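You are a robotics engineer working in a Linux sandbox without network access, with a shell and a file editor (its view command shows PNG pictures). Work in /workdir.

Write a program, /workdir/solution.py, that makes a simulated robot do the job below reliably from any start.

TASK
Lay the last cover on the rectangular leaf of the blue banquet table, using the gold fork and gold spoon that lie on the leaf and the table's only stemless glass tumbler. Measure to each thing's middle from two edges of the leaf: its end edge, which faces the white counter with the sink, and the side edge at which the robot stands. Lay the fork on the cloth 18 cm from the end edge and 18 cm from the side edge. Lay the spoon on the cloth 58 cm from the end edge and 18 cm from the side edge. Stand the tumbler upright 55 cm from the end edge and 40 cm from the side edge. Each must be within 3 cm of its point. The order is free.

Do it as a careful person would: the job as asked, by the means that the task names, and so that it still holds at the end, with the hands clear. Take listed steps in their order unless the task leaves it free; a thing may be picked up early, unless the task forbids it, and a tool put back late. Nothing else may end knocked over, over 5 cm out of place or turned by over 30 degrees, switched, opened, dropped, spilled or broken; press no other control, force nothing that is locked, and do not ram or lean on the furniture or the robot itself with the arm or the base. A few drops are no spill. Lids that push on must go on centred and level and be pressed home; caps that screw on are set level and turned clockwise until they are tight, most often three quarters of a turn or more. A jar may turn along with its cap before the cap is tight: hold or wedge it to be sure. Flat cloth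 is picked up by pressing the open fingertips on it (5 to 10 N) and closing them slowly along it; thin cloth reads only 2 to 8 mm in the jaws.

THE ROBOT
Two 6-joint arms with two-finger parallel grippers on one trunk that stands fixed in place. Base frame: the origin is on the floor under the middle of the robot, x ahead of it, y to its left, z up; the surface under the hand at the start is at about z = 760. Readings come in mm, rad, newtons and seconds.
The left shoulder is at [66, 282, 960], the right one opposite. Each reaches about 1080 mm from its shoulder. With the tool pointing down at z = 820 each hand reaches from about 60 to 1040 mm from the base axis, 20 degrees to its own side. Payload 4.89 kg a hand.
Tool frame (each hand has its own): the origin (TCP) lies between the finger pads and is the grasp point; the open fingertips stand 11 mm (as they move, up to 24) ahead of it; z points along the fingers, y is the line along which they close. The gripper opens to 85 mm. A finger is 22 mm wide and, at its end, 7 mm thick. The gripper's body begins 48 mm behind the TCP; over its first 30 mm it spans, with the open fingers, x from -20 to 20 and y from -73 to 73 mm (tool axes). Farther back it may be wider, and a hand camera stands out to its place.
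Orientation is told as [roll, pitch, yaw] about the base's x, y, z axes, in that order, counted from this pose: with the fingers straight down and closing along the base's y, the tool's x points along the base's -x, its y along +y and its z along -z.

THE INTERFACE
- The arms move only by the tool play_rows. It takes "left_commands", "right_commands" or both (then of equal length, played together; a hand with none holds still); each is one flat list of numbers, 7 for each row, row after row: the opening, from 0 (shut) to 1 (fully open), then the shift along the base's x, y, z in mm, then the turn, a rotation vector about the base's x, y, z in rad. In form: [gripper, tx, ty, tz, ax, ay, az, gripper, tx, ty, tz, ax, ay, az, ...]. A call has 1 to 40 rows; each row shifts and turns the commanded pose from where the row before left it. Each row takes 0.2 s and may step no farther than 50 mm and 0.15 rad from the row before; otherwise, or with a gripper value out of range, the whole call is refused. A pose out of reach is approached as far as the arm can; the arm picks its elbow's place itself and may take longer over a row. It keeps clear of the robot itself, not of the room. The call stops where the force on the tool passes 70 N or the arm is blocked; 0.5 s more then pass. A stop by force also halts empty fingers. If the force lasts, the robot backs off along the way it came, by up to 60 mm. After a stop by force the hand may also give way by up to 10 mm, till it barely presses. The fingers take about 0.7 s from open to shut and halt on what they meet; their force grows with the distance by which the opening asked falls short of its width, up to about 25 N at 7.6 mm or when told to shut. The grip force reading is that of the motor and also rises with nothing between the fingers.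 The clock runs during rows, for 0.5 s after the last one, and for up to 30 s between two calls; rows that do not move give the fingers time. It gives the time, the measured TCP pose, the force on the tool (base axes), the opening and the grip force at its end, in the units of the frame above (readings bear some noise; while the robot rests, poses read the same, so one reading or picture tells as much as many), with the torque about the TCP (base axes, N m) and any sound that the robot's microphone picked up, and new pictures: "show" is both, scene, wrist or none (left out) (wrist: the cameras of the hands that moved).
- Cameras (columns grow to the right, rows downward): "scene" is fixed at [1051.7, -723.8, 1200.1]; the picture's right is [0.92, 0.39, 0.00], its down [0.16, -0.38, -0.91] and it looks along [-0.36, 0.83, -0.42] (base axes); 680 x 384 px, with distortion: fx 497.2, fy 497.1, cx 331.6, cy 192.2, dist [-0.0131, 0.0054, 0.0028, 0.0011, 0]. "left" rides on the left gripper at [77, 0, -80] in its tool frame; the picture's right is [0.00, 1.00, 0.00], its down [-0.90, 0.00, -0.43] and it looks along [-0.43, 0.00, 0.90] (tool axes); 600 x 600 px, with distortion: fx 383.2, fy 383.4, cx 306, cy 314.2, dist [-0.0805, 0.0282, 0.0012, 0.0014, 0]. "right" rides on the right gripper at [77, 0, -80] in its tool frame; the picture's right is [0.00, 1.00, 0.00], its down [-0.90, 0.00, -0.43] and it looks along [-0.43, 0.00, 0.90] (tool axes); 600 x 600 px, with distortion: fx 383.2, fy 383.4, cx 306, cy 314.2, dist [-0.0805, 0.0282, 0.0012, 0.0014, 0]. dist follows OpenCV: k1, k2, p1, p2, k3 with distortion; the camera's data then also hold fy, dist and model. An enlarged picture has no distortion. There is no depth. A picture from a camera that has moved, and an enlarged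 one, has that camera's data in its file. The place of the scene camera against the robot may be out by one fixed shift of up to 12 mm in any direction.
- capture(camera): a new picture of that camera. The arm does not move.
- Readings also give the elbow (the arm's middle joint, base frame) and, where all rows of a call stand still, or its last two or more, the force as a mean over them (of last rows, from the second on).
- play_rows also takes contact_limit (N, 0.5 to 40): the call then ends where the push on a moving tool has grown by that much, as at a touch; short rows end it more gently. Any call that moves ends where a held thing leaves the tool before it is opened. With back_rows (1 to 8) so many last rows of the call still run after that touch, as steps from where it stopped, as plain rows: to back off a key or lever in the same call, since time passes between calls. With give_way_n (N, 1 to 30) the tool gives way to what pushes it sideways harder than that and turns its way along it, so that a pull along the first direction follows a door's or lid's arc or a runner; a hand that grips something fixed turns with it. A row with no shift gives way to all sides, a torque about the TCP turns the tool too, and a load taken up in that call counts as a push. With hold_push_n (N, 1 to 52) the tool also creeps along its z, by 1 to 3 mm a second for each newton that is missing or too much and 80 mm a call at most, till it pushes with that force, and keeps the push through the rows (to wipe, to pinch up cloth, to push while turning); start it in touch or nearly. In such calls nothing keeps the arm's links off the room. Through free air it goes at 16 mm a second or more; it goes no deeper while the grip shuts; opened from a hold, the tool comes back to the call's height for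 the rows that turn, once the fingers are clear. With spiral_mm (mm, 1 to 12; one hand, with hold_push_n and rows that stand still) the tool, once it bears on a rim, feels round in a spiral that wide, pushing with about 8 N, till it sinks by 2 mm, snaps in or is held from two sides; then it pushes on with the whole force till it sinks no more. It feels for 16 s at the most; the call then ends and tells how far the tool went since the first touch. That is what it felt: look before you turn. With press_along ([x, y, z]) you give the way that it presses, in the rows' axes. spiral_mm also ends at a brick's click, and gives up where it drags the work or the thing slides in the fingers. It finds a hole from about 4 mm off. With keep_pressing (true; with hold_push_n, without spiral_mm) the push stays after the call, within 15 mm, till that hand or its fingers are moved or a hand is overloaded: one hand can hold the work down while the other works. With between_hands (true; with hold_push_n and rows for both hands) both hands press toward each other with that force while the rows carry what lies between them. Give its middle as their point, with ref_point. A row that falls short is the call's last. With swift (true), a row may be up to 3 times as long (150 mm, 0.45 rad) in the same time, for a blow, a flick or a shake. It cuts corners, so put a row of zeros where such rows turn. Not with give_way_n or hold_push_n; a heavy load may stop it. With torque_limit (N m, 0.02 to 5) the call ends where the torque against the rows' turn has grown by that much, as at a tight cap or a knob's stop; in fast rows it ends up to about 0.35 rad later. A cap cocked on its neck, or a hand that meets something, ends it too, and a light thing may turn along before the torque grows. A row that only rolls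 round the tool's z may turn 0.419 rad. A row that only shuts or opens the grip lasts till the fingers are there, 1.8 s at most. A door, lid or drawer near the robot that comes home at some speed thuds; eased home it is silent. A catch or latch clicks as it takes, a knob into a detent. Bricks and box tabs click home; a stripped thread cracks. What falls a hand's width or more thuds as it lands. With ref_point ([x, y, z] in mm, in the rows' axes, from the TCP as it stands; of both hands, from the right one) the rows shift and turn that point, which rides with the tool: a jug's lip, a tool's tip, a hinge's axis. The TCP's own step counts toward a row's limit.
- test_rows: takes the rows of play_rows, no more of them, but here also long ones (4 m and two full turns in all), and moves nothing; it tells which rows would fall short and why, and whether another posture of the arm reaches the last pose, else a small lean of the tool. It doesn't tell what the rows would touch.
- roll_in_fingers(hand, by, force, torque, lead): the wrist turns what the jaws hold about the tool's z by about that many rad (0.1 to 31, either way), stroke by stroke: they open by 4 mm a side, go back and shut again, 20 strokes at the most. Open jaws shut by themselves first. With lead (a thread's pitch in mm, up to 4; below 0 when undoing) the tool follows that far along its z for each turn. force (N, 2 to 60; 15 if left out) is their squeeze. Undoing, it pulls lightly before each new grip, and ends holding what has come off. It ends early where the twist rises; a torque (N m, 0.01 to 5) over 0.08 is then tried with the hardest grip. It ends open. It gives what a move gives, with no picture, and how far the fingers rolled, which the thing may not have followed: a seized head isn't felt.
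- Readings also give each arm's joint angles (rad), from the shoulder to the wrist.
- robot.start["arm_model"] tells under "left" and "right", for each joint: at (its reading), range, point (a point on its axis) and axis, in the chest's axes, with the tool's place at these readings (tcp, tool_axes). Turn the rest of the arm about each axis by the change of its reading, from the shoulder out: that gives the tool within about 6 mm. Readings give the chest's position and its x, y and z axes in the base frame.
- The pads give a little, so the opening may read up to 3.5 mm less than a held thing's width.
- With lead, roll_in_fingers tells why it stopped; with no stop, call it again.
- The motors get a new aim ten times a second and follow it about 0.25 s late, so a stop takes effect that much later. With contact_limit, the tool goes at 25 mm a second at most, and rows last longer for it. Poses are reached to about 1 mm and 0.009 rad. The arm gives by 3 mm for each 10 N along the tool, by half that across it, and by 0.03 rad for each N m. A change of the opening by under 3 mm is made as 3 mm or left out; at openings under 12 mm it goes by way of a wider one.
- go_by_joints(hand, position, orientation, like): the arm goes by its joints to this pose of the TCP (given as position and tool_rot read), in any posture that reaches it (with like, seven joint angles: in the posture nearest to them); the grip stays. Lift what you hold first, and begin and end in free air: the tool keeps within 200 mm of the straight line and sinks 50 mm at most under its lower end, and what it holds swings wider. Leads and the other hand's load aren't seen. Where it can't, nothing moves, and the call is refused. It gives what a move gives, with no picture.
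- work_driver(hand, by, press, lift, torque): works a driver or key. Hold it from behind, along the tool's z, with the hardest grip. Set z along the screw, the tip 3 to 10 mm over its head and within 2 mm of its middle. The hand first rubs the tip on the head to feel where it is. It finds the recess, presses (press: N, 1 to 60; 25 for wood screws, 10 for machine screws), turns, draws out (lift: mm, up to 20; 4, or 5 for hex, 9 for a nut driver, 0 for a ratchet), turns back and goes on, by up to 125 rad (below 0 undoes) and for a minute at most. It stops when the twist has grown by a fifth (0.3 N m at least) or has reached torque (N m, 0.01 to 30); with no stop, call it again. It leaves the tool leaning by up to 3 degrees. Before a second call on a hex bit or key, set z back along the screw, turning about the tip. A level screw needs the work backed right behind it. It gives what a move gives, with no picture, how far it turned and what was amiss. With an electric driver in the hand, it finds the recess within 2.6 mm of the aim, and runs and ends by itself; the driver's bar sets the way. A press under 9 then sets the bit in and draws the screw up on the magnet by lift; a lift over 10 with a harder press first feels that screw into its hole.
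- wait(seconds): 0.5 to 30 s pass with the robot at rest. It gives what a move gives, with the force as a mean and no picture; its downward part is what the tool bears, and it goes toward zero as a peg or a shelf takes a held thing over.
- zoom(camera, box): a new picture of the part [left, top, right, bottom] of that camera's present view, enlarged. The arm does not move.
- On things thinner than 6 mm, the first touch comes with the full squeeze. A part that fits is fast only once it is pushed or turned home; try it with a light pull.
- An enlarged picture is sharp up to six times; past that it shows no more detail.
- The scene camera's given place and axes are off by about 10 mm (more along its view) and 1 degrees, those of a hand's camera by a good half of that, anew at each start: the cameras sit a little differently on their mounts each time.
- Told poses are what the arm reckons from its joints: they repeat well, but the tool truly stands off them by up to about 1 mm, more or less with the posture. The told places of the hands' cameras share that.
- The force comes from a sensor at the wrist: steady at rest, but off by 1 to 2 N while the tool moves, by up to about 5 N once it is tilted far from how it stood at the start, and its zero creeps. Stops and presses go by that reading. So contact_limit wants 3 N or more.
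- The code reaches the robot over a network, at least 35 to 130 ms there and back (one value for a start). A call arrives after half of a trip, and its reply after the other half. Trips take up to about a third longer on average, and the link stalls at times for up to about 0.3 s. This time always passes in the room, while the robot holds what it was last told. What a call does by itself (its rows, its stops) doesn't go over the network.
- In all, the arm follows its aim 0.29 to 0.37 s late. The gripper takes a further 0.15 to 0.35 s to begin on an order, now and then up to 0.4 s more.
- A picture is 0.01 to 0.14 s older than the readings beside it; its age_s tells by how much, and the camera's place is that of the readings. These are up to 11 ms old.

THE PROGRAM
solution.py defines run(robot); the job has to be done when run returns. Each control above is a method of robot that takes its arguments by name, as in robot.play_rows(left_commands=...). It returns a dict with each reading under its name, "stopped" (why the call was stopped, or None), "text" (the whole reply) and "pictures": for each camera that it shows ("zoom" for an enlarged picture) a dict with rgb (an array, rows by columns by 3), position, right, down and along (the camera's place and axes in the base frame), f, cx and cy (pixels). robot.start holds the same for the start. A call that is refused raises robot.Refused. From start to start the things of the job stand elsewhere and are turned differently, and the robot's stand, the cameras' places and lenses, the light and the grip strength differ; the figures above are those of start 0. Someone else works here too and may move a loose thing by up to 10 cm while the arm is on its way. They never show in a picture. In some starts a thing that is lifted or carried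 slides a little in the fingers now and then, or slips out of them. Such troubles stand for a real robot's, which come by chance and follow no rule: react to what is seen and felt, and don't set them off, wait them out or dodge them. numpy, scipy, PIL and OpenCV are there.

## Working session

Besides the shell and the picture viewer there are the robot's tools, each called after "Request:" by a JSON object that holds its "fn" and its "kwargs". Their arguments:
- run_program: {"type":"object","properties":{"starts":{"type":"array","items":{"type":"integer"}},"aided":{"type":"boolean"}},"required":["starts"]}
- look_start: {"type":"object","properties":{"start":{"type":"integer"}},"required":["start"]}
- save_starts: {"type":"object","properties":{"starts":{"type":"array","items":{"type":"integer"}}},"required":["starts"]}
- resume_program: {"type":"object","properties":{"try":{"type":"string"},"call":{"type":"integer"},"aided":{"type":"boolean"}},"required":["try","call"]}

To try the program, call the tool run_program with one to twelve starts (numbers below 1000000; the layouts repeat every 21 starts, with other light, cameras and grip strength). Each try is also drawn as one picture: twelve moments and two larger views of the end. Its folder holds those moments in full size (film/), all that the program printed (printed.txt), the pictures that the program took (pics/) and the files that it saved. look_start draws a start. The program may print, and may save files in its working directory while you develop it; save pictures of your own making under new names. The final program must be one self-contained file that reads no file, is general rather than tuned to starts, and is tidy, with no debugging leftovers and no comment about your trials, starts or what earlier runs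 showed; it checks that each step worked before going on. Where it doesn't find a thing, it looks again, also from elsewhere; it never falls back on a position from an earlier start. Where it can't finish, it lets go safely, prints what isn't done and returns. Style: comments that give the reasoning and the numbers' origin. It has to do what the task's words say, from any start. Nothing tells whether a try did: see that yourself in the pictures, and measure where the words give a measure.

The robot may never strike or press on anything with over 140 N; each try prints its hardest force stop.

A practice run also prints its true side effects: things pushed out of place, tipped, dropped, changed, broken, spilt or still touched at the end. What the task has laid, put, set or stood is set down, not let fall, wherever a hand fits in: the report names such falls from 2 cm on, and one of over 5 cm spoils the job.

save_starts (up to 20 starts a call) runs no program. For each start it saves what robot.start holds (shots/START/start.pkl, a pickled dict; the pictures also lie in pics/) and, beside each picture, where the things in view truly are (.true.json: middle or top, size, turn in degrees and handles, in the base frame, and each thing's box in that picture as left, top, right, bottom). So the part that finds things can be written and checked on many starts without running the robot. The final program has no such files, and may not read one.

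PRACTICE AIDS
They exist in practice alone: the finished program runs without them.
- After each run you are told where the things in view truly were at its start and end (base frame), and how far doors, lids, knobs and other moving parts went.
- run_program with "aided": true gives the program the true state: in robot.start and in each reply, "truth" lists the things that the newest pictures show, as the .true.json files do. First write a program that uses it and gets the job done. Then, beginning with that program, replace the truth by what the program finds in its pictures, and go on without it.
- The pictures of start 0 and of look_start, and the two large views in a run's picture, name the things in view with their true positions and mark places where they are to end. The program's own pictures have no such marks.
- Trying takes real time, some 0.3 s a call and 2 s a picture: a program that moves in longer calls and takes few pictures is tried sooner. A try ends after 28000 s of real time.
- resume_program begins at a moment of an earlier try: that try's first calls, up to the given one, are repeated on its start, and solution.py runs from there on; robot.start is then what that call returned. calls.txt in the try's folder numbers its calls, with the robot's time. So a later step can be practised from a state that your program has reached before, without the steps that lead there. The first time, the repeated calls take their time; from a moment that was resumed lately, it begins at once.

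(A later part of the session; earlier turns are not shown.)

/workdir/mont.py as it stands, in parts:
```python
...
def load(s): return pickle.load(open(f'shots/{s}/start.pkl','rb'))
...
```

Request:
{"fn": "save_starts", "kwargs": {"starts": [20,21,22,23,24,25,26,27,28,29,30,31,32,33,34,35,36,37,38,39]}}

```text
shots/20: start.pkl, pics/000_scene.true.json, pics/000_right.true.json, pics/000_left.true.json
shots/21: start.pkl, pics/000_scene.true.json, pics/000_right.true.json, pics/000_left.true.json
shots/22: start.pkl, pics/000_scene.true.json, pics/000_right.true.json, pics/000_left.true.json
shots/23: start.pkl, pics/000_scene.true.json, pics/000_right.true.json, pics/000_left.true.json
shots/24: start.pkl, pics/000_scene.true.json, pics/000_right.true.json, pics/000_left.true.json
shots/25: start.pkl, pics/000_scene.true.json, pics/000_right.true.json, pics/000_left.true.json
shots/26: start.pkl, pics/000_scene.true.json, pics/000_right.true.json, pics/000_left.true.json
shots/27: start.pkl, pics/000_scene.true.json, pics/000_right.true.json, pics/000_left.true.json
shots/28: start.pkl, pics/000_scene.true.json, pics/000_right.true.json, pics/000_left.true.json
shots/29: start.pkl, pics/000_scene.true.json, pics/000_right.true.json, pics/000_left.true.json
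shots/30: start.pkl, pics/000_scene.true.json, pics/000_right.true.json, pics/000_left.true.json
shots/31: start.pkl, pics/000_scene.true.json, pics/000_right.true.json, pics/000_left.true.json
shots/32: start.pkl, pics/000_scene.true.json, pics/000_right.true.json, pics/000_left.true.json
shots/33: start.pkl, pics/000_scene.true.json, pics/000_right.true.json, pics/000_left.true.json
shots/34: start.pkl, pics/000_scene.true.json, pics/000_right.true.json, pics/000_left.true.json
shots/35: start.pkl, pics/000_scene.true.json, pics/000_right.true.json, pics/000_left.true.json
shots/36: start.pkl, pics/000_scene.true.json, pics/000_right.true.json, pics/000_left.true.json
shots/37: start.pkl, pics/000_scene.true.json, pics/000_right.true.json, pics/000_left.true.json
shots/38: start.pkl, pics/000_scene.true.json, pics/000_right.true.json, pics/000_left.true.json
shots/39: start.pkl, pics/000_scene.true.json, pics/000_right.true.json, pics/000_left.true.json
```

```bash
cd /workdir; python3 -c "
import cv2,numpy as np
R=[]
for d in ('runs/002_start7','runs/003_start13'):
    a=[cv2.imread(f'{d}/pics/000_{c}.png') for c in ('scene','right','left')]
    a[0]=np.vstack([a[0],np.zeros((216,680,3),np.uint8)])
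    R.append(np.hstack(a))
cv2.imwrite('tmp/a.png',np.vstack(R))
"
python3 -c "
import json,pickle
for s in range(20,40):
    T={}
    for c in ('scene','left','right'):
        for t in json.load(open(f'shots/{s}/pics/000_{c}.true.json'))['things']: T[t['name']]=t
    d=pickle.load(open(f'shots/{s}/start.pkl','rb'))
    print(s,s%21,d['left_position'],d['right_position'],d['pictures']['scene']['position'],d['pictures']['left']['f'], [ (t.get('centre',t.get('top'))[:2]) for n,t in T.items() if n in ('dinner fork','soup spoon','water glass','square table leaf')], T['dinner fork']['yaw'])
"
```

```text
20 20 [654.5, 390.5, 998.2] [538.0, -156.9, 983.1] [1723.1 -133.7 1100.5] 383.2 [[805.0, 64.0], [1200.0, 210.0], [629.0, 217.0], [1106.0, -321.0]] -90.0
21 0 [571.0, 275.9, 987.1] [563.0, -251.7, 982.6] [1217.2 -629.  1144.8] 383.2 [[940.0, -6.0], [1200.0, 110.0], [611.0, 143.0], [859.0, -302.0]] -90.0
22 1 [614.6, 352.0, 1012.2] [582.0, -282.9, 1022.8] [1411.6 -527.6 1159.5] 383.2 [[1071.0, 225.0], [1200.0, 160.0], [735.0, 46.0], [910.0, -264.0]] -90.0
23 2 [673.7, 246.9, 1059.7] [597.3, -293.0, 1039.8] [1582.   172.2 1188.7] 383.2 [[992.0, 14.0], [1200.0, 110.0], [886.0, 56.0], [954.0, -416.0]] -90.0
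24 3 [534.7, 170.2, 1014.7] [671.2, -342.4, 1040.9] [1662.1 -322.6 1223.5] 383.2 [[1024.0, 221.0], [1200.0, 110.0], [787.0, 31.0], [952.0, -521.0]] -90.0
25 4 [724.9, 281.5, 961.8] [599.1, -264.5, 1056.9] [ 908.7 -981.5 1182.6] 383.2 [[817.0, -62.0], [1200.0, 210.0], [875.0, 72.0], [989.0, -467.0]] -90.0
26 5 [532.5, 173.8, 1032.0] [672.3, -323.4, 1036.7] [1828.   -18.8 1395.6] 383.2 [[895.0, 43.0], [1200.0, 160.0], [600.0, 30.0], [888.0, -360.0]] -90.0
27 6 [652.8, 331.0, 969.4] [520.1, -210.3, 1012.4] [ 264.8 -758.2 1181.6] 383.2 [[829.0, 212.0], [1200.0, 210.0], [636.0, 4.0], [953.0, -308.0]] -90.0
28 7 [534.2, 371.6, 1026.4] [550.2, -107.0, 1049.0] [ 788.  1141.8 1188.1] 383.2 [[708.0, -77.0], [690.0, 450.0], [764.0, -25.0], [1118.0, 464.0]] 0.0
29 8 [583.7, 338.0, 1044.1] [604.2, -285.1, 1034.4] [1483.5 -377.6 1174.1] 383.2 [[974.0, 111.0], [1200.0, 210.0], [673.0, 14.0], [990.0, -265.0]] -90.0
30 9 [606.7, 214.3, 976.6] [565.7, -196.2, 953.2] [ 772.1 -925.2 1158.2] 383.2 [[833.0, 188.0], [1200.0, 160.0], [626.0, -130.0], [909.0, -381.0]] -90.0
31 10 [616.5, 309.5, 997.2] [580.7, -202.3, 1043.0] [1503.   339.1 1201.1] 383.2 [[781.0, 126.0], [1200.0, 210.0], [693.0, 37.0], [922.0, -342.0]] -90.0
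32 11 [650.9, 358.4, 988.0] [539.0, -155.3, 1020.4] [1688.9   50.3 1253. ] 383.2 [[928.0, 304.0], [1200.0, 210.0], [888.0, -41.0], [999.0, -458.0]] -90.0
33 12 [660.9, 195.2, 954.3] [548.3, -230.2, 967.4] [1592.2   93.2 1186.3] 383.2 [[971.0, 3.0], [1200.0, 160.0], [684.0, 37.0], [965.0, -351.0]] -90.0
34 13 [610.6, 382.7, 1051.5] [660.9, -177.1, 1009.5] [1364.1 -494.  1220.8] 383.2 [[613.0, 251.0], [690.0, 450.0], [854.0, 94.0], [1083.0, 446.0]] 0.0
35 14 [680.2, 178.2, 966.7] [731.7, -330.3, 967.2] [ 204.4 -893.  1246.5] 383.2 [[706.0, -131.0], [1200.0, 110.0], [648.0, 114.0], [985.0, -524.0]] -90.0
36 15 [513.0, 225.6, 991.2] [713.5, -281.3, 983.9] [1485.9  134.1 1192.9] 383.2 [[700.0, 237.0], [639.0, 206.0], [842.0, -340.0]] -90.0
37 16 [626.5, 271.3, 1014.6] [539.8, -291.9, 1007.6] [1688.1  176.6 1208.5] 383.2 [[970.0, -89.0], [1200.0, 160.0], [884.0, 23.0], [1093.0, -330.0]] -90.0
38 17 [633.3, 303.1, 975.2] [534.0, -171.5, 1052.0] [1662.2  -21.4 1227.5] 383.2 [[826.0, 146.0], [1200.0, 210.0], [939.0, 75.0], [934.0, -485.0]] -90.0
39 18 [553.4, 321.8, 1041.9] [603.3, -226.0, 964.2] [1403.2 -535.7 1160.3] 383.2 [[973.0, 260.0], [1200.0, 160.0], [615.0, 67.0], [915.0, -342.0]] -90.0
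```

View /workdir/tmp/a.png

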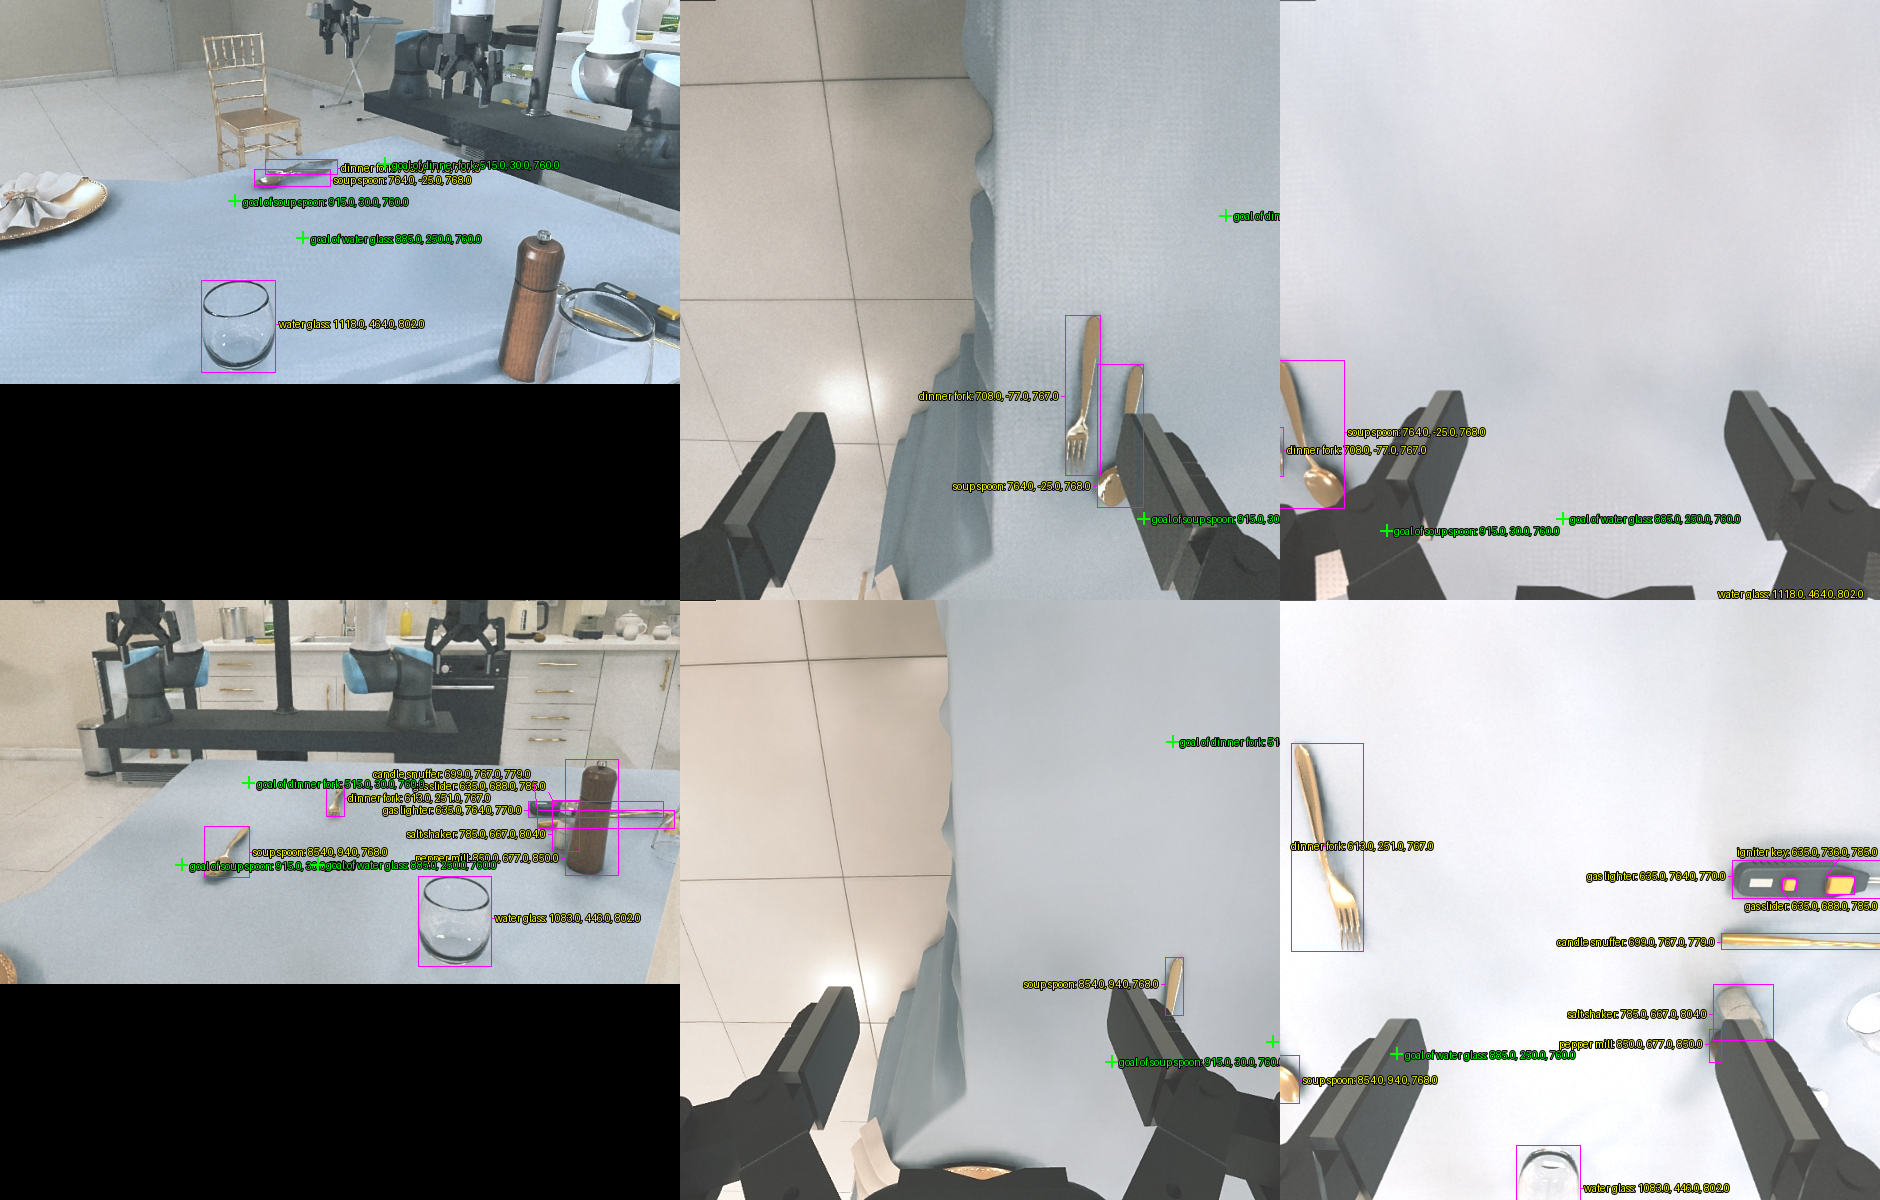

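```bash
cd /workdir; cat > lib.py <<'E'
import pickle,cv2,numpy as np,json
def load(s): return pickle.load(open(f'shots/{s}/start.pkl','rb'))
def truth(s):
    T={}
    for c in ('scene','left','right'):
        for t in json.load(open(f'shots/{s}/pics/000_{c}.true.json'))['things']: T[t['name']]=t
    return T
def project(p,X):
    X=np.asarray(X,float)-np.asarray(p['position'])
    z=X@np.asarray(p['along']);x=X@np.asarray(p['right'])/z;y=X@np.asarray(p['down'])/z
    k1,k2,p1,p2,k3=p.get('dist',[0]*5)
    r2=x*x+y*y;g=1+r2*(k1+r2*(k2+r2*k3))
    u=x*g+2*p1*x*y+p2*(r2+2*x*x);v=y*g+p1*(r2+2*y*y)+2*p2*x*y
    bad=(z<=1)|(r2>2.5)
    return np.stack([np.where(bad,-1e4,p['f']*u+p['cx']),np.where(bad,-1e4,p.get('fy',p['f'])*v+p['cy'])],-1)
def ortho(p,x0,x1,y0,y1,z=760,res=1.):
    # rows: x growing downward; columns: y growing to the right
    xs=np.arange(x0,x1,res);ys=np.arange(y0,y1,res)
    X,Y=np.meshgrid(xs,ys,indexing='ij')
    uv=project(p,np.stack([X,Y,np.full_like(X,z)],-1)).astype(np.float32)
    return cv2.remap(p['rgb'],uv[...,0],uv[...,1],cv2.INTER_LINEAR)
def loadpic(path):
    p=json.load(open(path[:-4]+'.json'));p['rgb']=np.ascontiguousarray(cv2.imread(path)[...,::-1])
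    for k in('position','right','down','along'):p[k]=np.array(p[k])
    return p
E
python3 -c "
from lib import *
R=[]
for s in (0,1,2,3,5,6):
    d=load(s);T=truth(s)
    yc=T['charger plate']['centre'][1]+497+110
    row=[]
    for c in('right','left'):
        y0=yc-450 if c=='right' else yc+0
        o=ortho(d['pictures'][c],480,780,y0,y0+450).copy()
        cv2.line(o,(0,120),(450,120),(255,0,0),1)
        cv2.line(o,(int(yc+355-y0),0),(int(yc+355-y0),300),(255,0,0),1)
        for x in range(480,780,10): cv2.line(o,(200,x-480),(205 if x%50 else 212,x-480),(0,0,0),1)
        row.append(o)
    R.append(np.hstack(row))
cv2.imwrite('tmp/a.png',np.hstack([np.vstack(R[:3]),np.vstack(R[3:])])[...,::-1])
"
```

```text
(no output)
```

View /workdir/tmp/a.png

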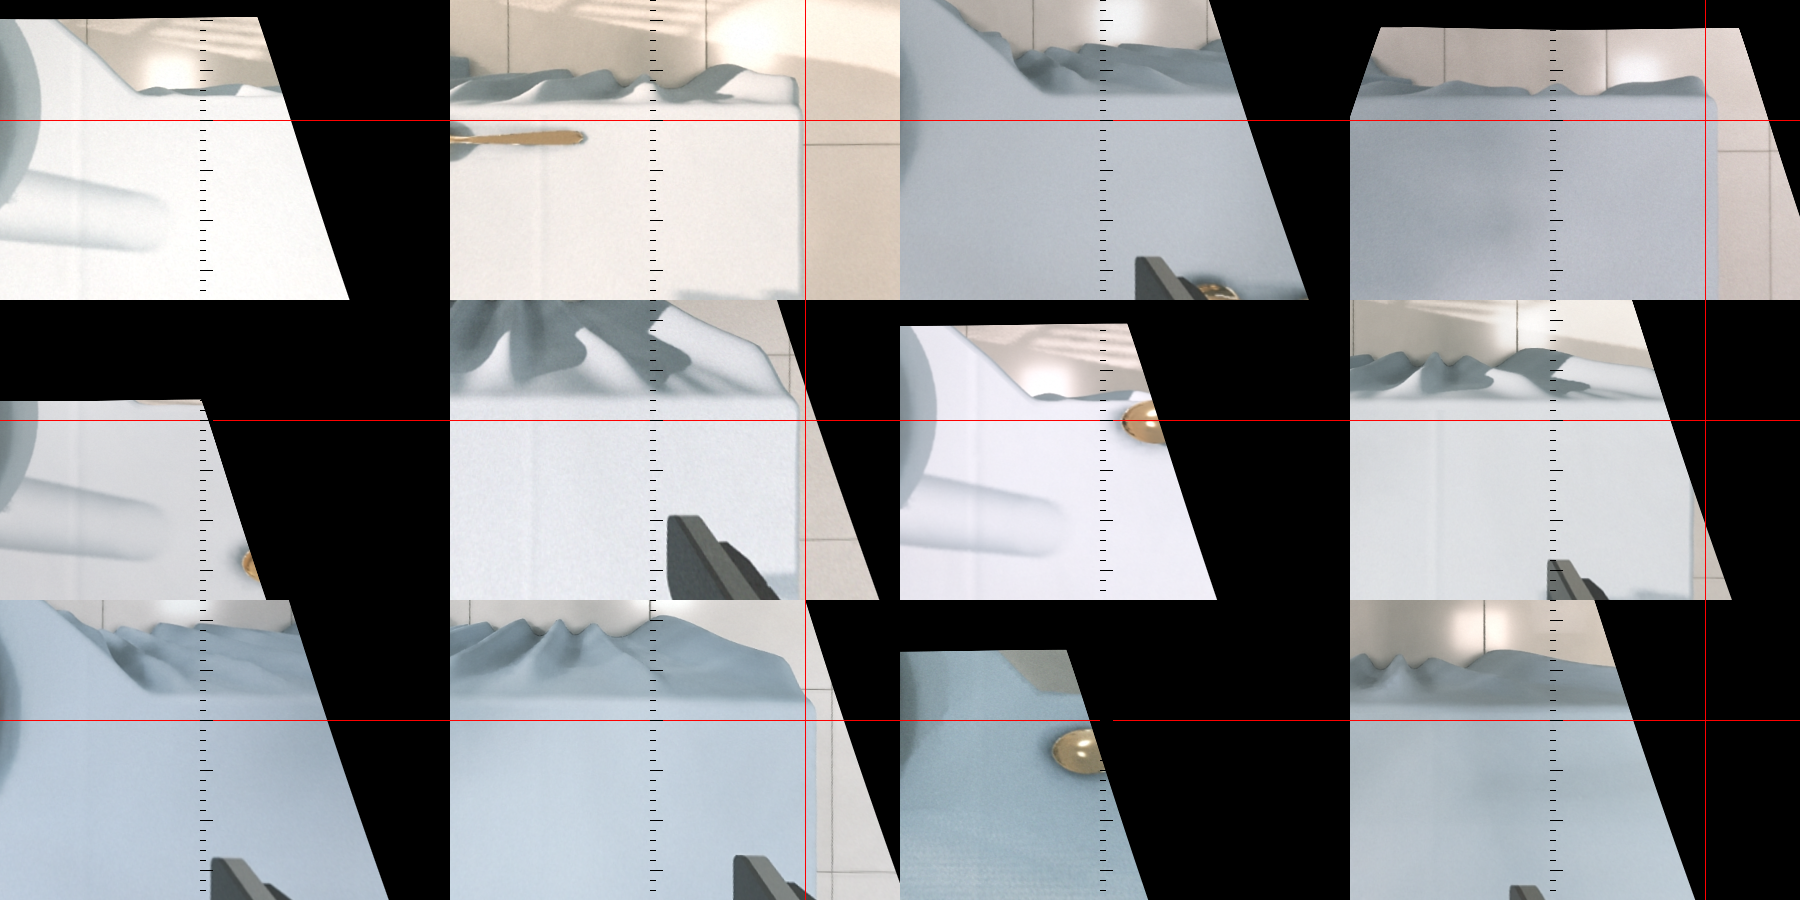

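```bash
cd /workdir; python3 -c "
from lib import *
for s in range(0,40,5):
    d=load(s)
    for c in('scene','left','right'):
        p=d['pictures'][c]
        print(s,c,p['f'],p['fy'],p['cx'],p['cy'],p['dist'],p['rgb'].shape,(p['position']-d[c+'_position']).round(1) if c!='scene' else '')
ims=[load(s)['pictures']['scene']['rgb'] for s in (27,35,14,19,28,26)]
cv2.imwrite('tmp/a.png',np.vstack([np.hstack(ims[i:i+2]) for i in (0,2,4)])[...,::-1])
"
```

```text
0 scene 497.2 497.1 331.6 192.2 [-0.0131  0.0054  0.0028  0.0011  0.    ] (384, 680, 3) 
0 left 383.2 383.4 306.0 314.2 [-0.0805  0.0282  0.0012  0.0014  0.    ] (600, 600, 3) [-76.3   0.3  80.7]
0 right 383.2 383.4 306.0 314.2 [-0.0805  0.0282  0.0012  0.0014  0.    ] (600, 600, 3) [-76.7  -0.6  81.3]
5 scene 514.8 514.7 331.6 192.2 [-0.0131  0.0054  0.0028  0.0011  0.    ] (384, 680, 3) 
5 left 383.2 383.4 306.0 314.2 [-0.0805  0.0282  0.0012  0.0014  0.    ] (600, 600, 3) [-77.1   0.4  80.6]
5 right 383.2 383.4 306.0 314.2 [-0.0805  0.0282  0.0012  0.0014  0.    ] (600, 600, 3) [-76.4   0.4  80.8]
10 scene 514.8 514.7 331.6 192.2 [-0.0131  0.0054  0.0028  0.0011  0.    ] (384, 680, 3) 
10 left 383.2 383.4 306.0 314.2 [-0.0805  0.0282  0.0012  0.0014  0.    ] (600, 600, 3) [-77.4  -0.6  81.1]
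10 right 383.2 383.4 306.0 314.2 [-0.0805  0.0282  0.0012  0.0014  0.    ] (600, 600, 3) [-77.5   0.4  80.9]
15 scene 514.8 514.7 331.6 192.2 [-0.0131  0.0054  0.0028  0.0011  0.    ] (384, 680, 3) 
15 left 383.2 383.4 306.0 314.2 [-0.0805  0.0282  0.0012  0.0014  0.    ] (600, 600, 3) [-76.8  -0.6  80.6]
15 right 383.2 383.4 306.0 314.2 [-0.0805  0.0282  0.0012  0.0014  0.    ] (600, 600, 3) [-77.5  -0.2  80.6]
20 scene 514.8 514.7 331.6 192.2 [-0.0131  0.0054  0.0028  0.0011  0.    ] (384, 680, 3) 
20 left 383.2 383.4 306.0 314.2 [-0.0805  0.0282  0.0012  0.0014  0.    ] (600, 600, 3) [-76.6   0.3  80.7]
20 right 383.2 383.4 306.0 314.2 [-0.0805  0.0282  0.0012  0.0014  0.    ] (600, 600, 3) [-76.7  -0.4  80.9]
25 scene 514.8 514.7 331.6 192.2 [-0.0131  0.0054  0.0028  0.0011  0.    ] (384, 680, 3) 
25 left 383.2 383.4 306.0 314.2 [-0.0805  0.0282  0.0012  0.0014  0.    ] (600, 600, 3) [-76.6   0.8  81.3]
25 right 383.2 383.4 306.0 314.2 [-0.0805  0.0282  0.0012  0.0014  0.    ] (600, 600, 3) [-76.4  -0.4  80.8]
30 scene 514.8 514.7 331.6 192.2 [-0.0131  0.0054  0.0028  0.0011  0.    ] (384, 680, 3) 
30 left 383.2 383.4 306.0 314.2 [-0.0805  0.0282  0.0012  0.0014  0.    ] (600, 600, 3) [-77.3  -0.2  80.4]
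30 right 383.2 383.4 306.0 314.2 [-0.0805  0.0282  0.0012  0.0014  0.    ] (600, 600, 3) [-77.1   0.4  80.8]
35 scene 514.8 514.7 331.6 192.2 [-0.0131  0.0054  0.0028  0.0011  0.    ] (384, 680, 3) 
35 left 383.2 383.4 306.0 314.2 [-0.0805  0.0282  0.0012  0.0014  0.    ] (600, 600, 3) [-76.9   0.5  81. ]
35 right 383.2 383.4 306.0 314.2 [-0.0805  0.0282  0.0012  0.0014  0.    ] (600, 600, 3) [-76.5  -0.4  80.7]
```

View /workdir/tmp/a.png

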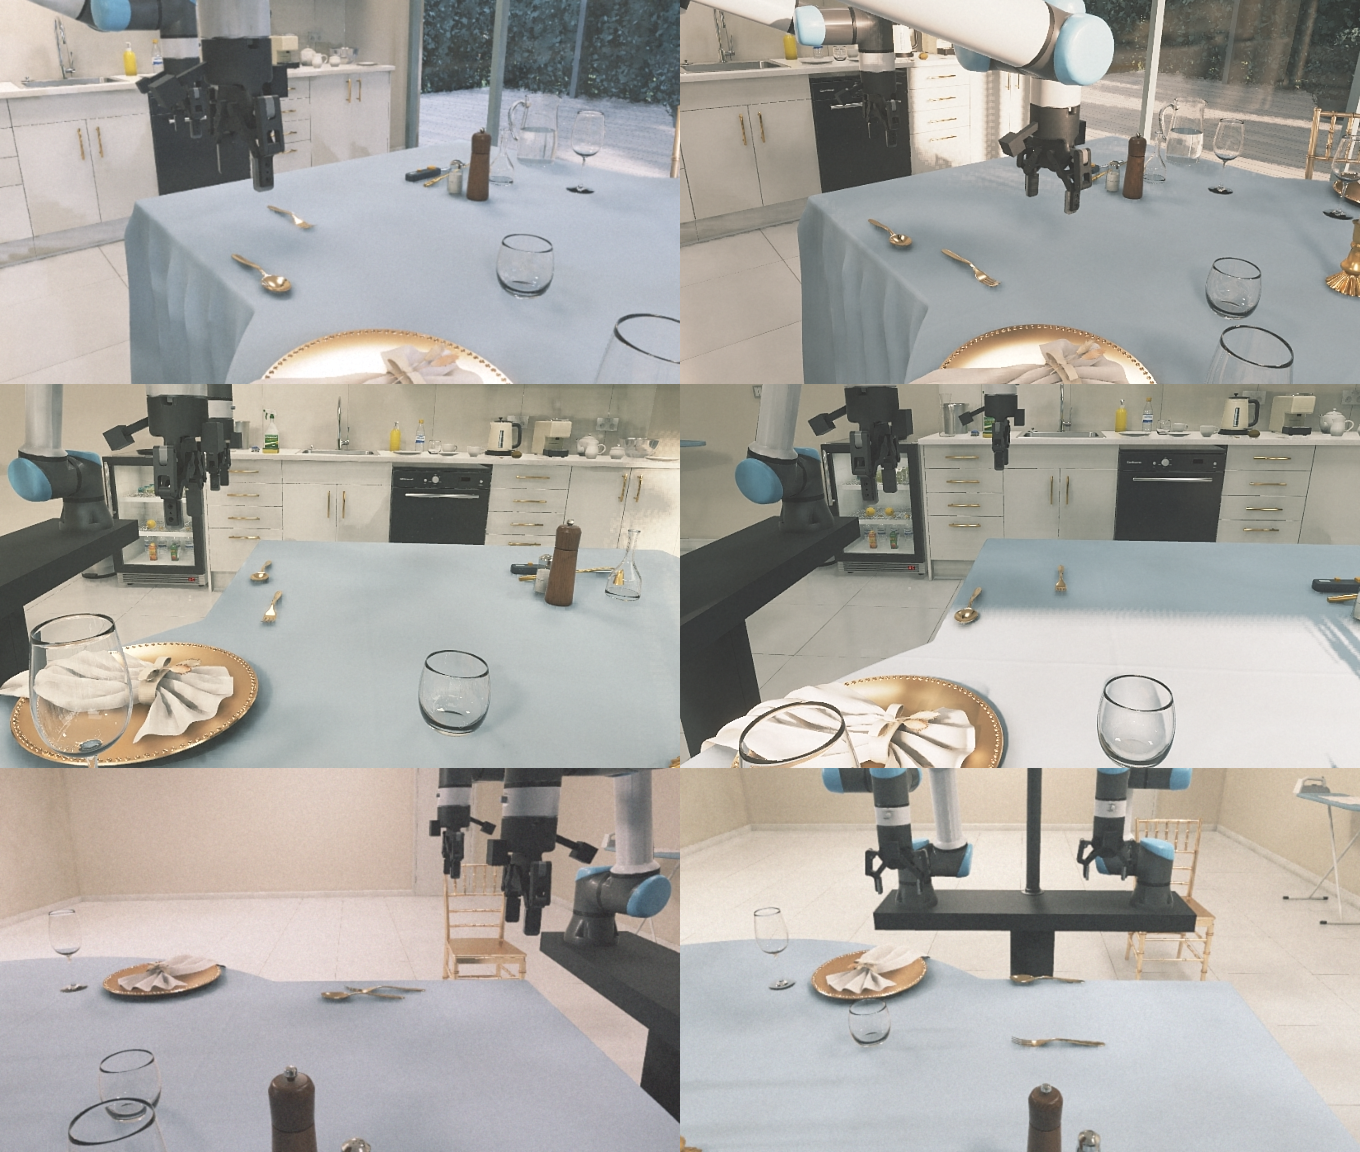

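```bash
cd /workdir; ls; cat > solution.py <<'E'
import numpy as np, pickle
from scipy.spatial.transform import Rotation as Rot
R0=np.diag([-1.,1,-1])
def run(robot):
    S={'r':robot.start}
    def pose(h):
        r=S['r'];return np.array(r[h+'_position']),Rot.from_euler('xyz',r[h+'_tool_rot']).as_matrix()@R0
    def rows(h,p,R,g,step=45):
        p0,Ra=pose(h);d=np.array(p,float)-p0;w=Rot.from_matrix(R@Ra.T).as_rotvec()
        n=int(max(1,np.ceil(max(np.linalg.norm(d)/step,np.linalg.norm(w)/0.14))))
        return [g,*(d/n),*(w/n)]*n
    def move(h,p,R,g=1,show='none',**k):
        c=rows(h,p,R,g)+[g,0,0,0,0,0,0]*2
        S['r']=r=robot.play_rows(**{h+'_commands':[float(x) for x in c]},show=show,**k)
        print(h,p,'->',r[h+'_position'],r[h+'_tool_rot'],r['stopped'],r['time'],r[h+'_opening'],r[h+'_joint angles'])
        return r
    def ori(az,tilt,roll=0): return Rot.from_euler('ZYZ',np.radians([az,-tilt,roll])).as_matrix()@R0
    print(robot.start.keys())
    r=move('right',[800,-302,1000],ori(0,20),show='wrist'); print(r['text']); print(r.keys())
    r=move('right',[800,-302,900],ori(0,40),show='wrist')
    z=robot.zoom(camera='right',box=[150,150,450,450]); print(z['text']); print({k:v for k,v in z['pictures']['zoom'].items() if k!='rgb'})
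    z=robot.zoom(camera='scene',box=[270,255,390,375]); print(z['text']); print({k:v for k,v in z['pictures']['zoom'].items() if k!='rgb'})
    r=move('right',[850,-302,1150],ori(0,35),show='wrist'); print([(t['name'],t.get('centre'),t.get('size')) for t in r['truth']])
    r=move('right',[800,-450,1200],ori(-25,40),show='wrist'); print([(t['name'],t.get('centre'),t.get('size')) for t in r['truth']])
    r=move('left',[650,143,870],ori(0,0),show='wrist')
    r=move('left',[650,143,870],ori(0,0),g=0.3,show='wrist')
    r=move('left',[650,143,870],ori(0,0),g=0,show='wrist')
    r=move('left',[900,0,870],ori(0,15),g=1,show='wrist')
    r=move('left',[800,200,1150],ori(0,30),show='both'); print([(t['name'],t.get('centre'),t.get('size')) for t in r['truth']])
    z=robot.zoom(camera='scene',box=[270,150,340,200])
    z=robot.zoom(camera='scene',box=[405,205,485,275])
    for tilt in (0,20,40,55):
        p0,Ra=pose('left');w=Rot.from_matrix(ori(0,tilt)@Ra.T).as_rotvec()
        c=[1,*(np.array([900,300,835])-p0),*w]+[1,10,0,0,0,0,0]*26
        t=robot.test_rows(left_commands=[float(x) for x in c]); print(tilt,t['text'],[k for k in t if k!='text'])
E
```

```text
lib.py
mont.py
pics
runs
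shots
start0
tmp
```

Request:
{"fn": "run_program", "kwargs": {"starts": [0], "aided": true}}

```text
start 0: the program ran to its end; ended at 19 s after 17 calls; force stops 0; side effects: none; picture: runs/005_start0/film.png
truly, at the start (base frame, mm): dinner fork middle [940.0, -6.0, 767.0], turned -90.0 degrees; square table leaf top [1200.0, 110.0, 760.0], turned -90.0 degrees; soup spoon middle [611.0, 143.0, 768.0], turned -90.0 degrees; water glass middle [859.0, -302.0, 802.0], turned -155.0 degrees; napkin ring middle [630.0, -506.0, 801.0], turned 79.0 degrees; charger plate middle [582.0, -497.0, 769.0], turned -90.0 degrees; napkin middle [506.0, -472.0, 769.0], its own corners [[611.0, -603.0, 773.0], [646.0, -410.0, 772.0], [393.0, -372.0, 665.0], [373.0, -490.0, 686.0]], 39% lying open
truly, at the end (base frame, mm): dinner fork middle [940.0, -6.0, 767.0], turned -90.0 degrees; square table leaf top [1200.0, 110.0, 760.0], turned -90.0 degrees; soup spoon middle [611.0, 143.0, 768.0], turned -90.0 degrees; water glass middle [859.0, -302.0, 802.0], turned -155.0 degrees; napkin ring middle [630.0, -506.0, 801.0], turned 79.0 degrees
 768.0], [200.0, 43.0, 16.0]), ('water glass', [859.0, -302.0, 802.0], [87.0, 87.0, 85.0])]
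right [800, -450, 1200] -> [800.7, -450.3, 1200.1] [0.002, -0.7, -0.435] None 7.9 85.2 [-0.166, 0.281, 0.0, 1.407, 2.37, 1.74, 0.208]
[('dinner fork', [940.0, -6.0, 767.0], [200.0, 25.0, 14.0]), ('square table leaf', None, [700.0, 1200.0]), ('soup spoon', [611.0, 143.0, 768.0], [200.0, 43.0, 16.0]), ('water glass', [859.0, -302.0, 802.0], [87.0, 87.0, 85.0]), ('napkin ring', [630.0, -506.0, 801.0], [59.0, 71.0, 68.0])]
left [650, 143, 870] -> [649.7, 143.2, 869.6] [0.0, 0.0, 0.0] None 10.3 85.2 [0.232, 0.52, 0.0, 1.639, 2.159, 1.571, 0.23]
left [650, 143, 870] -> [649.8, 143.6, 870.6] [0.0, -0.002, 0.0] None 12.4 25.6 [0.232, 0.518, 0.0, 1.639, 2.157, 1.571, 0.23]
left [650, 143, 870] -> [650.2, 142.3, 869.2] [0.0, -0.002, 0.0] None 13.8 0.0 [0.232, 0.522, 0.0, 1.637, 2.159, 1.571, 0.232]
left [900, 0, 870] -> [900.3, 0.3, 869.9] [0.003, -0.257, 0.0] None 16.3 85.2 [0.344, 1.157, 0.0, 0.543, 1.941, 1.66, 0.333]
left [800, 200, 1150] -> [799.9, 200.5, 1149.9] [-0.007, -0.524, -0.002] None 19.1 85.2 [0.133, 0.4, 0.0, 1.276, 2.197, 1.63, 0.113]
[('dinner fork', [940.0, -6.0, 767.0], [200.0, 25.0, 14.0]), ('square table leaf', None, [700.0, 1200.0]), ('soup spoon', [611.0, 143.0, 768.0], [200.0, 43.0, 16.0]), ('water glass', [859.0, -302.0, 802.0], [87.0, 87.0, 85.0]), ('napkin ring', [630.0, -506.0, 801.0], [59.0, 71.0, 68.0])]
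0 left hand would fall short: row 9, 10, 11, 12, 13, 14, 15, 16, 17, 18, 19, 20, 21, 22, 23, 24, 25, 26, 27 (row 9: joint 3 at its end (1 is at the shoulder); short by 9.0 mm and 0.0 rad; no clear posture reaches the last pose from here) ['stopped', 'left hand would fall short', 'truth', 'pictures']
20 left hand would fall short: row 17, 18, 19, 20, 21, 22, 23, 24, 25, 26, 27 (row 17: joint 3 at its end (1 is at the shoulder); short by 7.0 mm and 0.0 rad; no clear posture reaches the last pose from here) ['stopped', 'left hand would fall short', 'truth', 'pictures']
40 left hand would fall short: row 23, 24, 25, 26, 27 (row 23: joint 3 at its end (1 is at the shoulder); short by 9.0 mm and 0.0 rad; no clear posture reaches the last pose from here) ['stopped', 'left hand would fall short', 'truth', 'pictures']
55 left hand would fall short: row 25, 26, 27 (row 25: joint 3 at its end (1 is at the shoulder); short by 9.0 mm and 0.0 rad; no clear posture reaches the last pose from here) ['stopped', 'left hand would fall short', 'truth', 'pictures']
```

```bash
cd /workdir; ls runs/005_start0 runs/005_start0/pics | grep -v json | tr '\n' ' '; head -c 3800 runs/005_start0/printed.txt | cut -c1-900; cat runs/005_start0/calls.txt | cut -c1-150 | head -5
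python3 -c "
import cv2,glob,numpy as np
fs=[f for f in sorted(glob.glob('runs/005_start0/pics/*.png')) if '000_' not in f]
print(fs)
ims=[cv2.resize(cv2.imread(f),(400,400),interpolation=cv2.INTER_AREA) for f in fs if 'scene' not in f]
ims+= [ims[0]*0]*(-len(ims)%5)
cv2.imwrite('tmp/a.png',np.vstack([np.hstack(ims[i:i+5]) for i in range(0,len(ims),5)]))
"
```

```text
runs/005_start0: calls.txt film film.png pics printed.txt solution.py  runs/005_start0/pics: 000_left.png 000_right.png 000_scene.png 001_right.png 002_right.png 003_zoom.png 004_zoom.png 005_right.png 007_right.png 008_left.png 009_left.png 011_left.png 012_left.png 013_left.png 013_scene.png 014_zoom.png 015_zoom.png dict_keys(['stopped', 'text', 'time', 'left_position', 'left_tool_rot', 'left_wrist_force', 'left_torque', 'left_opening', 'left_grip_force', 'left_joint angles', 'left_elbow', 'right_position', 'right_tool_rot', 'right_wrist_force', 'right_torque', 'right_opening', 'right_grip_force', 'right_joint angles', 'right_elbow', 'chest position', 'chest axes', 'truth', 'pictures', 'arm_model'])
right [800, -302, 1000] -> [800.0, -302.2, 1000.0] [0.0, -0.351, -0.002] None 1.8 85.2 [-0.024, 0.478, 0.0, 1.47, 2.299, 1.564, -0.021]
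time: 1.8
left_position: [633.1, 311.6, 1055.8]
left_tool_rot: [0.0, 0.0, 0.0]
left_wrist_force: [0.5, -0.3, 0.4]
left_mean force: [0.31, -0.05, -0.01]
left_torque: [0.04, 0.09, -0.01]
left_opening: 85.2
left_grip_force: 0.1
left_joint angles: [-0.045, 0.197, 0.0, 1.576, 1.775, 1.571, -0.045]
left_elbow: [144.1, 416.9, 1376.9]
right_position: [800.0, -302.2, 1000.0]
right_tool_rot: [0.0, -0.351, -0.002]
right_wrist_force: [0.5, -0.4, -1.2]
right_mean force: [1.51, 0.08, -0.84]
right_torque: [0.04, 0.0, 0.05]
right_opening: 85.2
right_grip_force: 0.0
right_joint angles: [-0.024, 0.478, 0.0, 1.47, 2.299, 1.564, -0.021]
right_elbow: [256.1, -418.0, 1337.2]
right joints allow a turn about the tool's z of: [2.967, -2.967]
chest position: [-0.1, 0.1, 960.0]
chest axes: [[1.0, 0.0, 0.0], [0.0, 1.0, 0.0], [0.0, 0.0, 1.0]]
dict_keys(['stopped', 'text', 'time', 'left_position', 'left_tool_rot', 'left_wrist_force', 'left_mean force', 'left_torque', 'left_opening', 'left_grip_force', 'left_joint angles', 'left_elbow', 'right_position', 'right_tool_rot', 'right_wrist_force', 'right_mean force', 'right_torque', 'right_opening', 'right_grip_force', 'right_joint angles', 'right_elbow', "right joints allow a turn about the tool's z of", 'chest position', 'chest axes', 'truth', 'pictures'])
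right [800, -302, 900] -> [800.3, -302.0, 900.2] [0.002, -0.695, -0.002] None 3.5 85.2 [-0.028, 0.6, 0.0, 1.798, 3.093, 1.553, -0.019]
1.95 times; it has an f, cx and cy of its own
{'position': array([ 690. , -302.6,  913.8]), 'right': array([0.0015, 1.    , 0.0016]), 'down': array([ 0.4177, -0.002 ,  0.9086]), 'along': array([ 9.086e-01, -8.000e-04, -4.177e-01]), 'f': 746.2, 'cx': 312.9, 'cy': 329.5, 'age_s': 0.027}
3.21 times; it has an f, cx and cy of its own
{'position': array([1051.7, -723.8, 1200.1]), 'right': array([0.9191, 0.394 , 0.    ]), 'down': array([ 0.1647, -0.3842, -0.9084]), 'along': array([-0.3579,  0.835 , -0.418 ]), 'f': 1596.7, 'cx': 345.3, 'cy': -201.7, 'age_s': 0.105}
right [850, -302, 1150] -> [849.3, -301.9, 1150.0] [-0.002, -0.613, 0.003] None 6.0 85.2 [-0.024, 0.429, 0.0, 1.283, 2.325, 1.555, -0.023]
[('dinner fork', [940.0, -6.0, 767.0], [200.0, 25.0, 14.0]), ('square table leaf', None, [700.0, 1200.0]), ('soup spoon', [611.0, 143.0, 768.0], [200.0, 43.0, 16.0]), ('water glass', [859.0, -302.0, 802.0], [87.0, 87.0, 85.0])]
right [800, -450, 1200] -> [800.7, -450.3, 1200.1] [0.002, -0.7, -0.435] None 7.9 85.2 [-0.166, 0.281, 0.0, 1.407, 2.37, 1.74, 0.208]
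[('dinner fork', [940.0, -6.0, 767.0], [200.0, 25.0, 14.0]), ('square table leaf', None, [700.0, 1200.0]), ('soup spoon', [611.0, 143.0, 768.0], [200.0, 43.0, 16.0]), ('water glass', [859.0, -302.0, 802.0], [87.0, 87.0, 85.0]), ('napkin ring', [630.0, -506.0, 801.0], [59.0, 71.0, 68.0])]
left [650, 143, 870] -> [649.7, 143.2, 869.6] [0.0, 0.0, 0.0] None 10.3 85.2 [0.232, 0.52, 0.0, 1.639, 2.159, 1.571, 0.23]
left [650, 143, 870] -> [649.8, 143.6, 870.6] [0.0, -0.002, 0.0] None 12.4 25.6 [0.232, 0.518, 0.0, 1.639, 2.157, 1.571, 0.23]
left [650, 143, 870] -> [650.2, 142.3, 869.2] [0.0, -0.002, 0.0] None 13.8 0.0 [0.232, 0.522, 0.0, 1.637, 2.159, 1.571, 0.232]
left [900, 0, 870] -> [900.3, 0.3, 869.9] [0.003, -0.257, 0.0] None 16.3 85.2 [0.344, 1.157, 0.0, 0.543, 1.941, 
1 1.8 s play_rows
2 3.5 s play_rows
3 3.6 s zoom
4 3.6 s zoom
5 6.0 s play_rows
['runs/005_start0/pics/001_right.png', 'runs/005_start0/pics/002_right.png', 'runs/005_start0/pics/003_zoom.png', 'runs/005_start0/pics/004_zoom.png', 'runs/005_start0/pics/005_right.png', 'runs/005_start0/pics/007_right.png', 'runs/005_start0/pics/008_left.png', 'runs/005_start0/pics/009_left.png', 'runs/005_start0/pics/011_left.png', 'runs/005_start0/pics/012_left.png', 'runs/005_start0/pics/013_left.png', 'runs/005_start0/pics/013_scene.png', 'runs/005_start0/pics/014_zoom.png', 'runs/005_start0/pics/015_zoom.png']
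```

View /workdir/tmp/a.png

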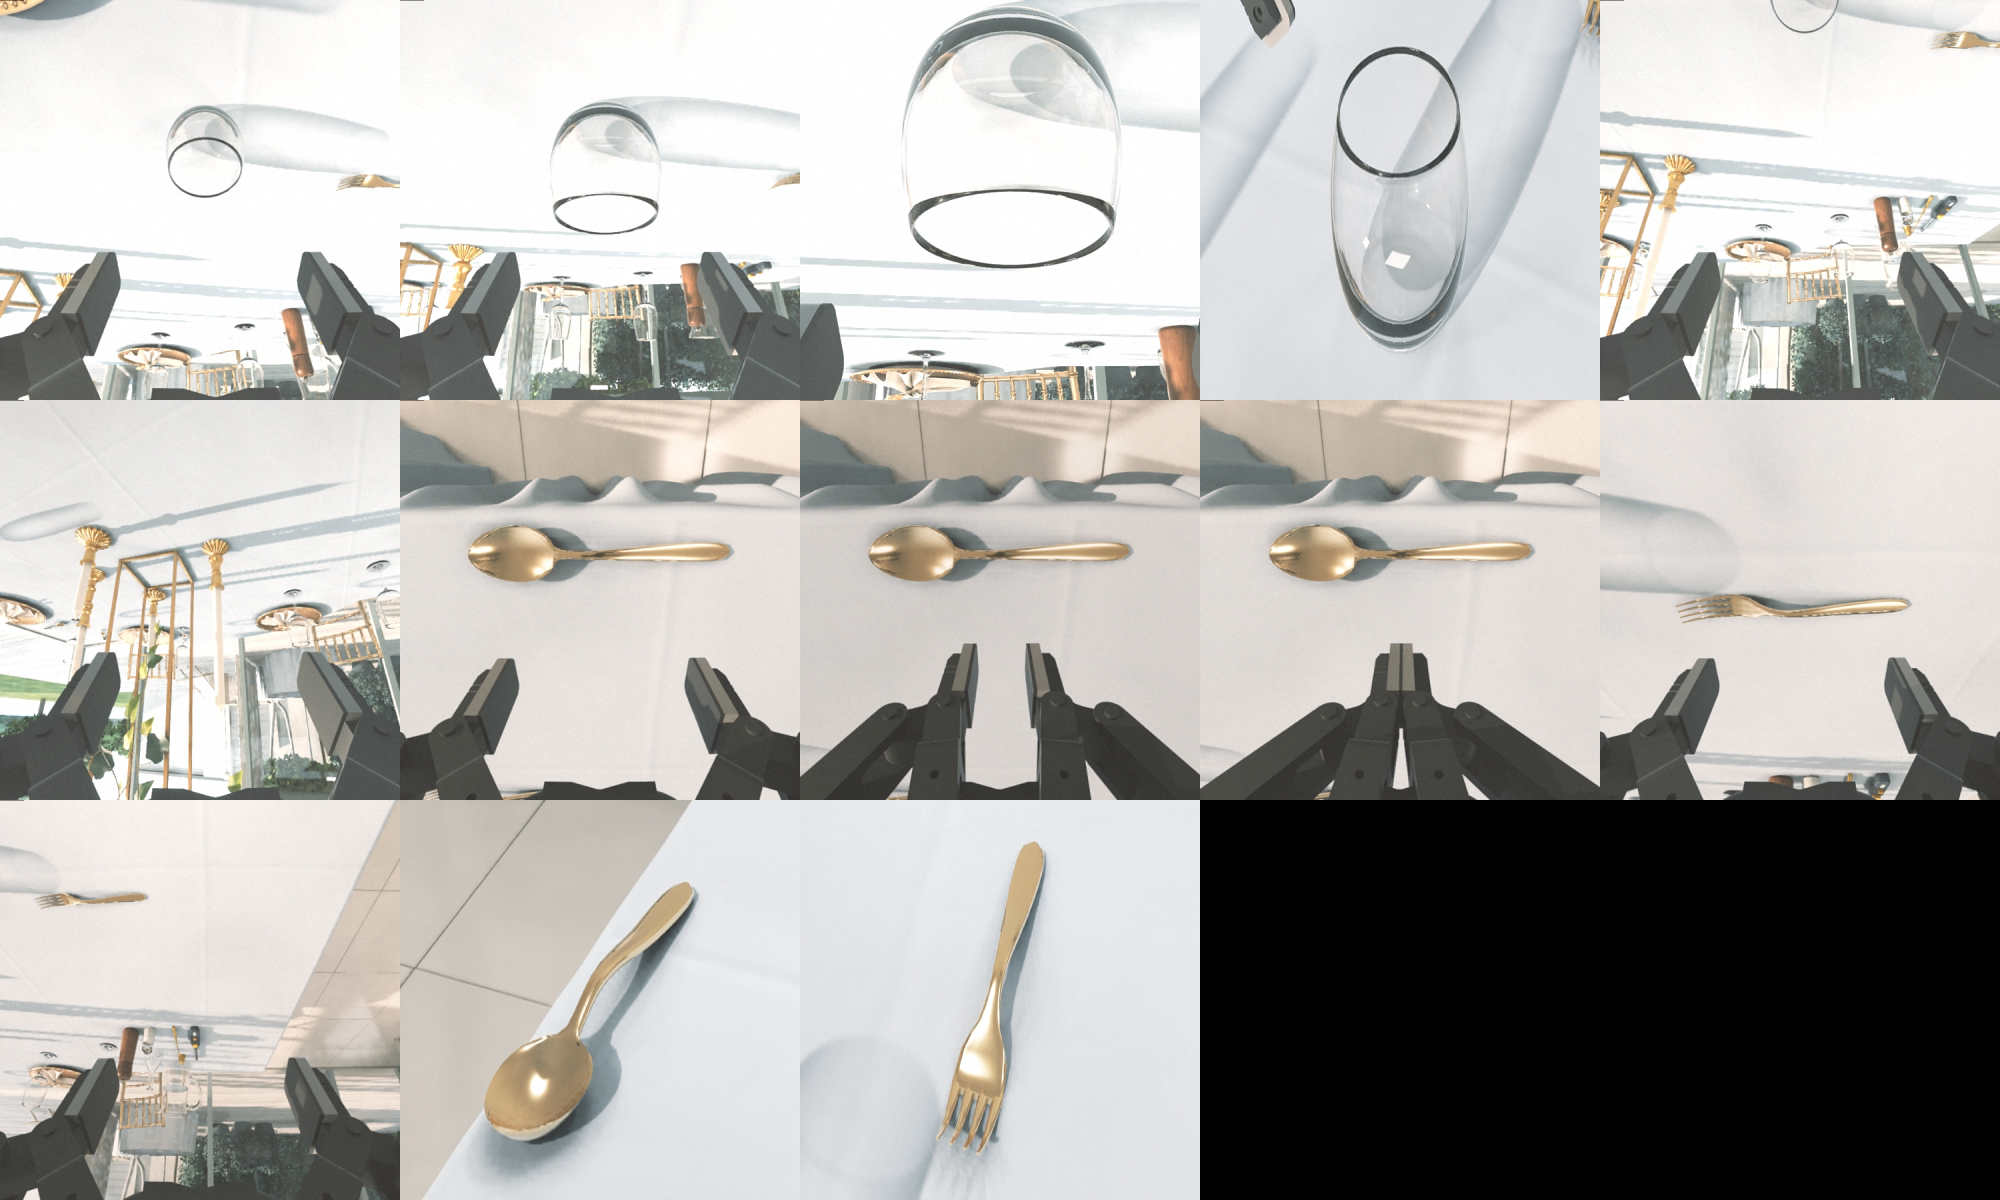

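```bash
cd /workdir; python3 -c "
from lib import *
p=loadpic('runs/005_start0/pics/008_left.png');q=loadpic('runs/005_start0/pics/011_left.png')
def g(a): return (255*(a/255.)**0.6).astype(np.uint8)
a=cv2.resize(g(p['rgb'][340:600]),None,fx=2.5,fy=2.5,interpolation=cv2.INTER_CUBIC)
b=cv2.resize(g(q['rgb'][340:600]),None,fx=2.5,fy=2.5,interpolation=cv2.INTER_CUBIC)
cv2.imwrite('tmp/a.png',np.vstack([a,b])[...,::-1])
"
```

```text
(no output)
```

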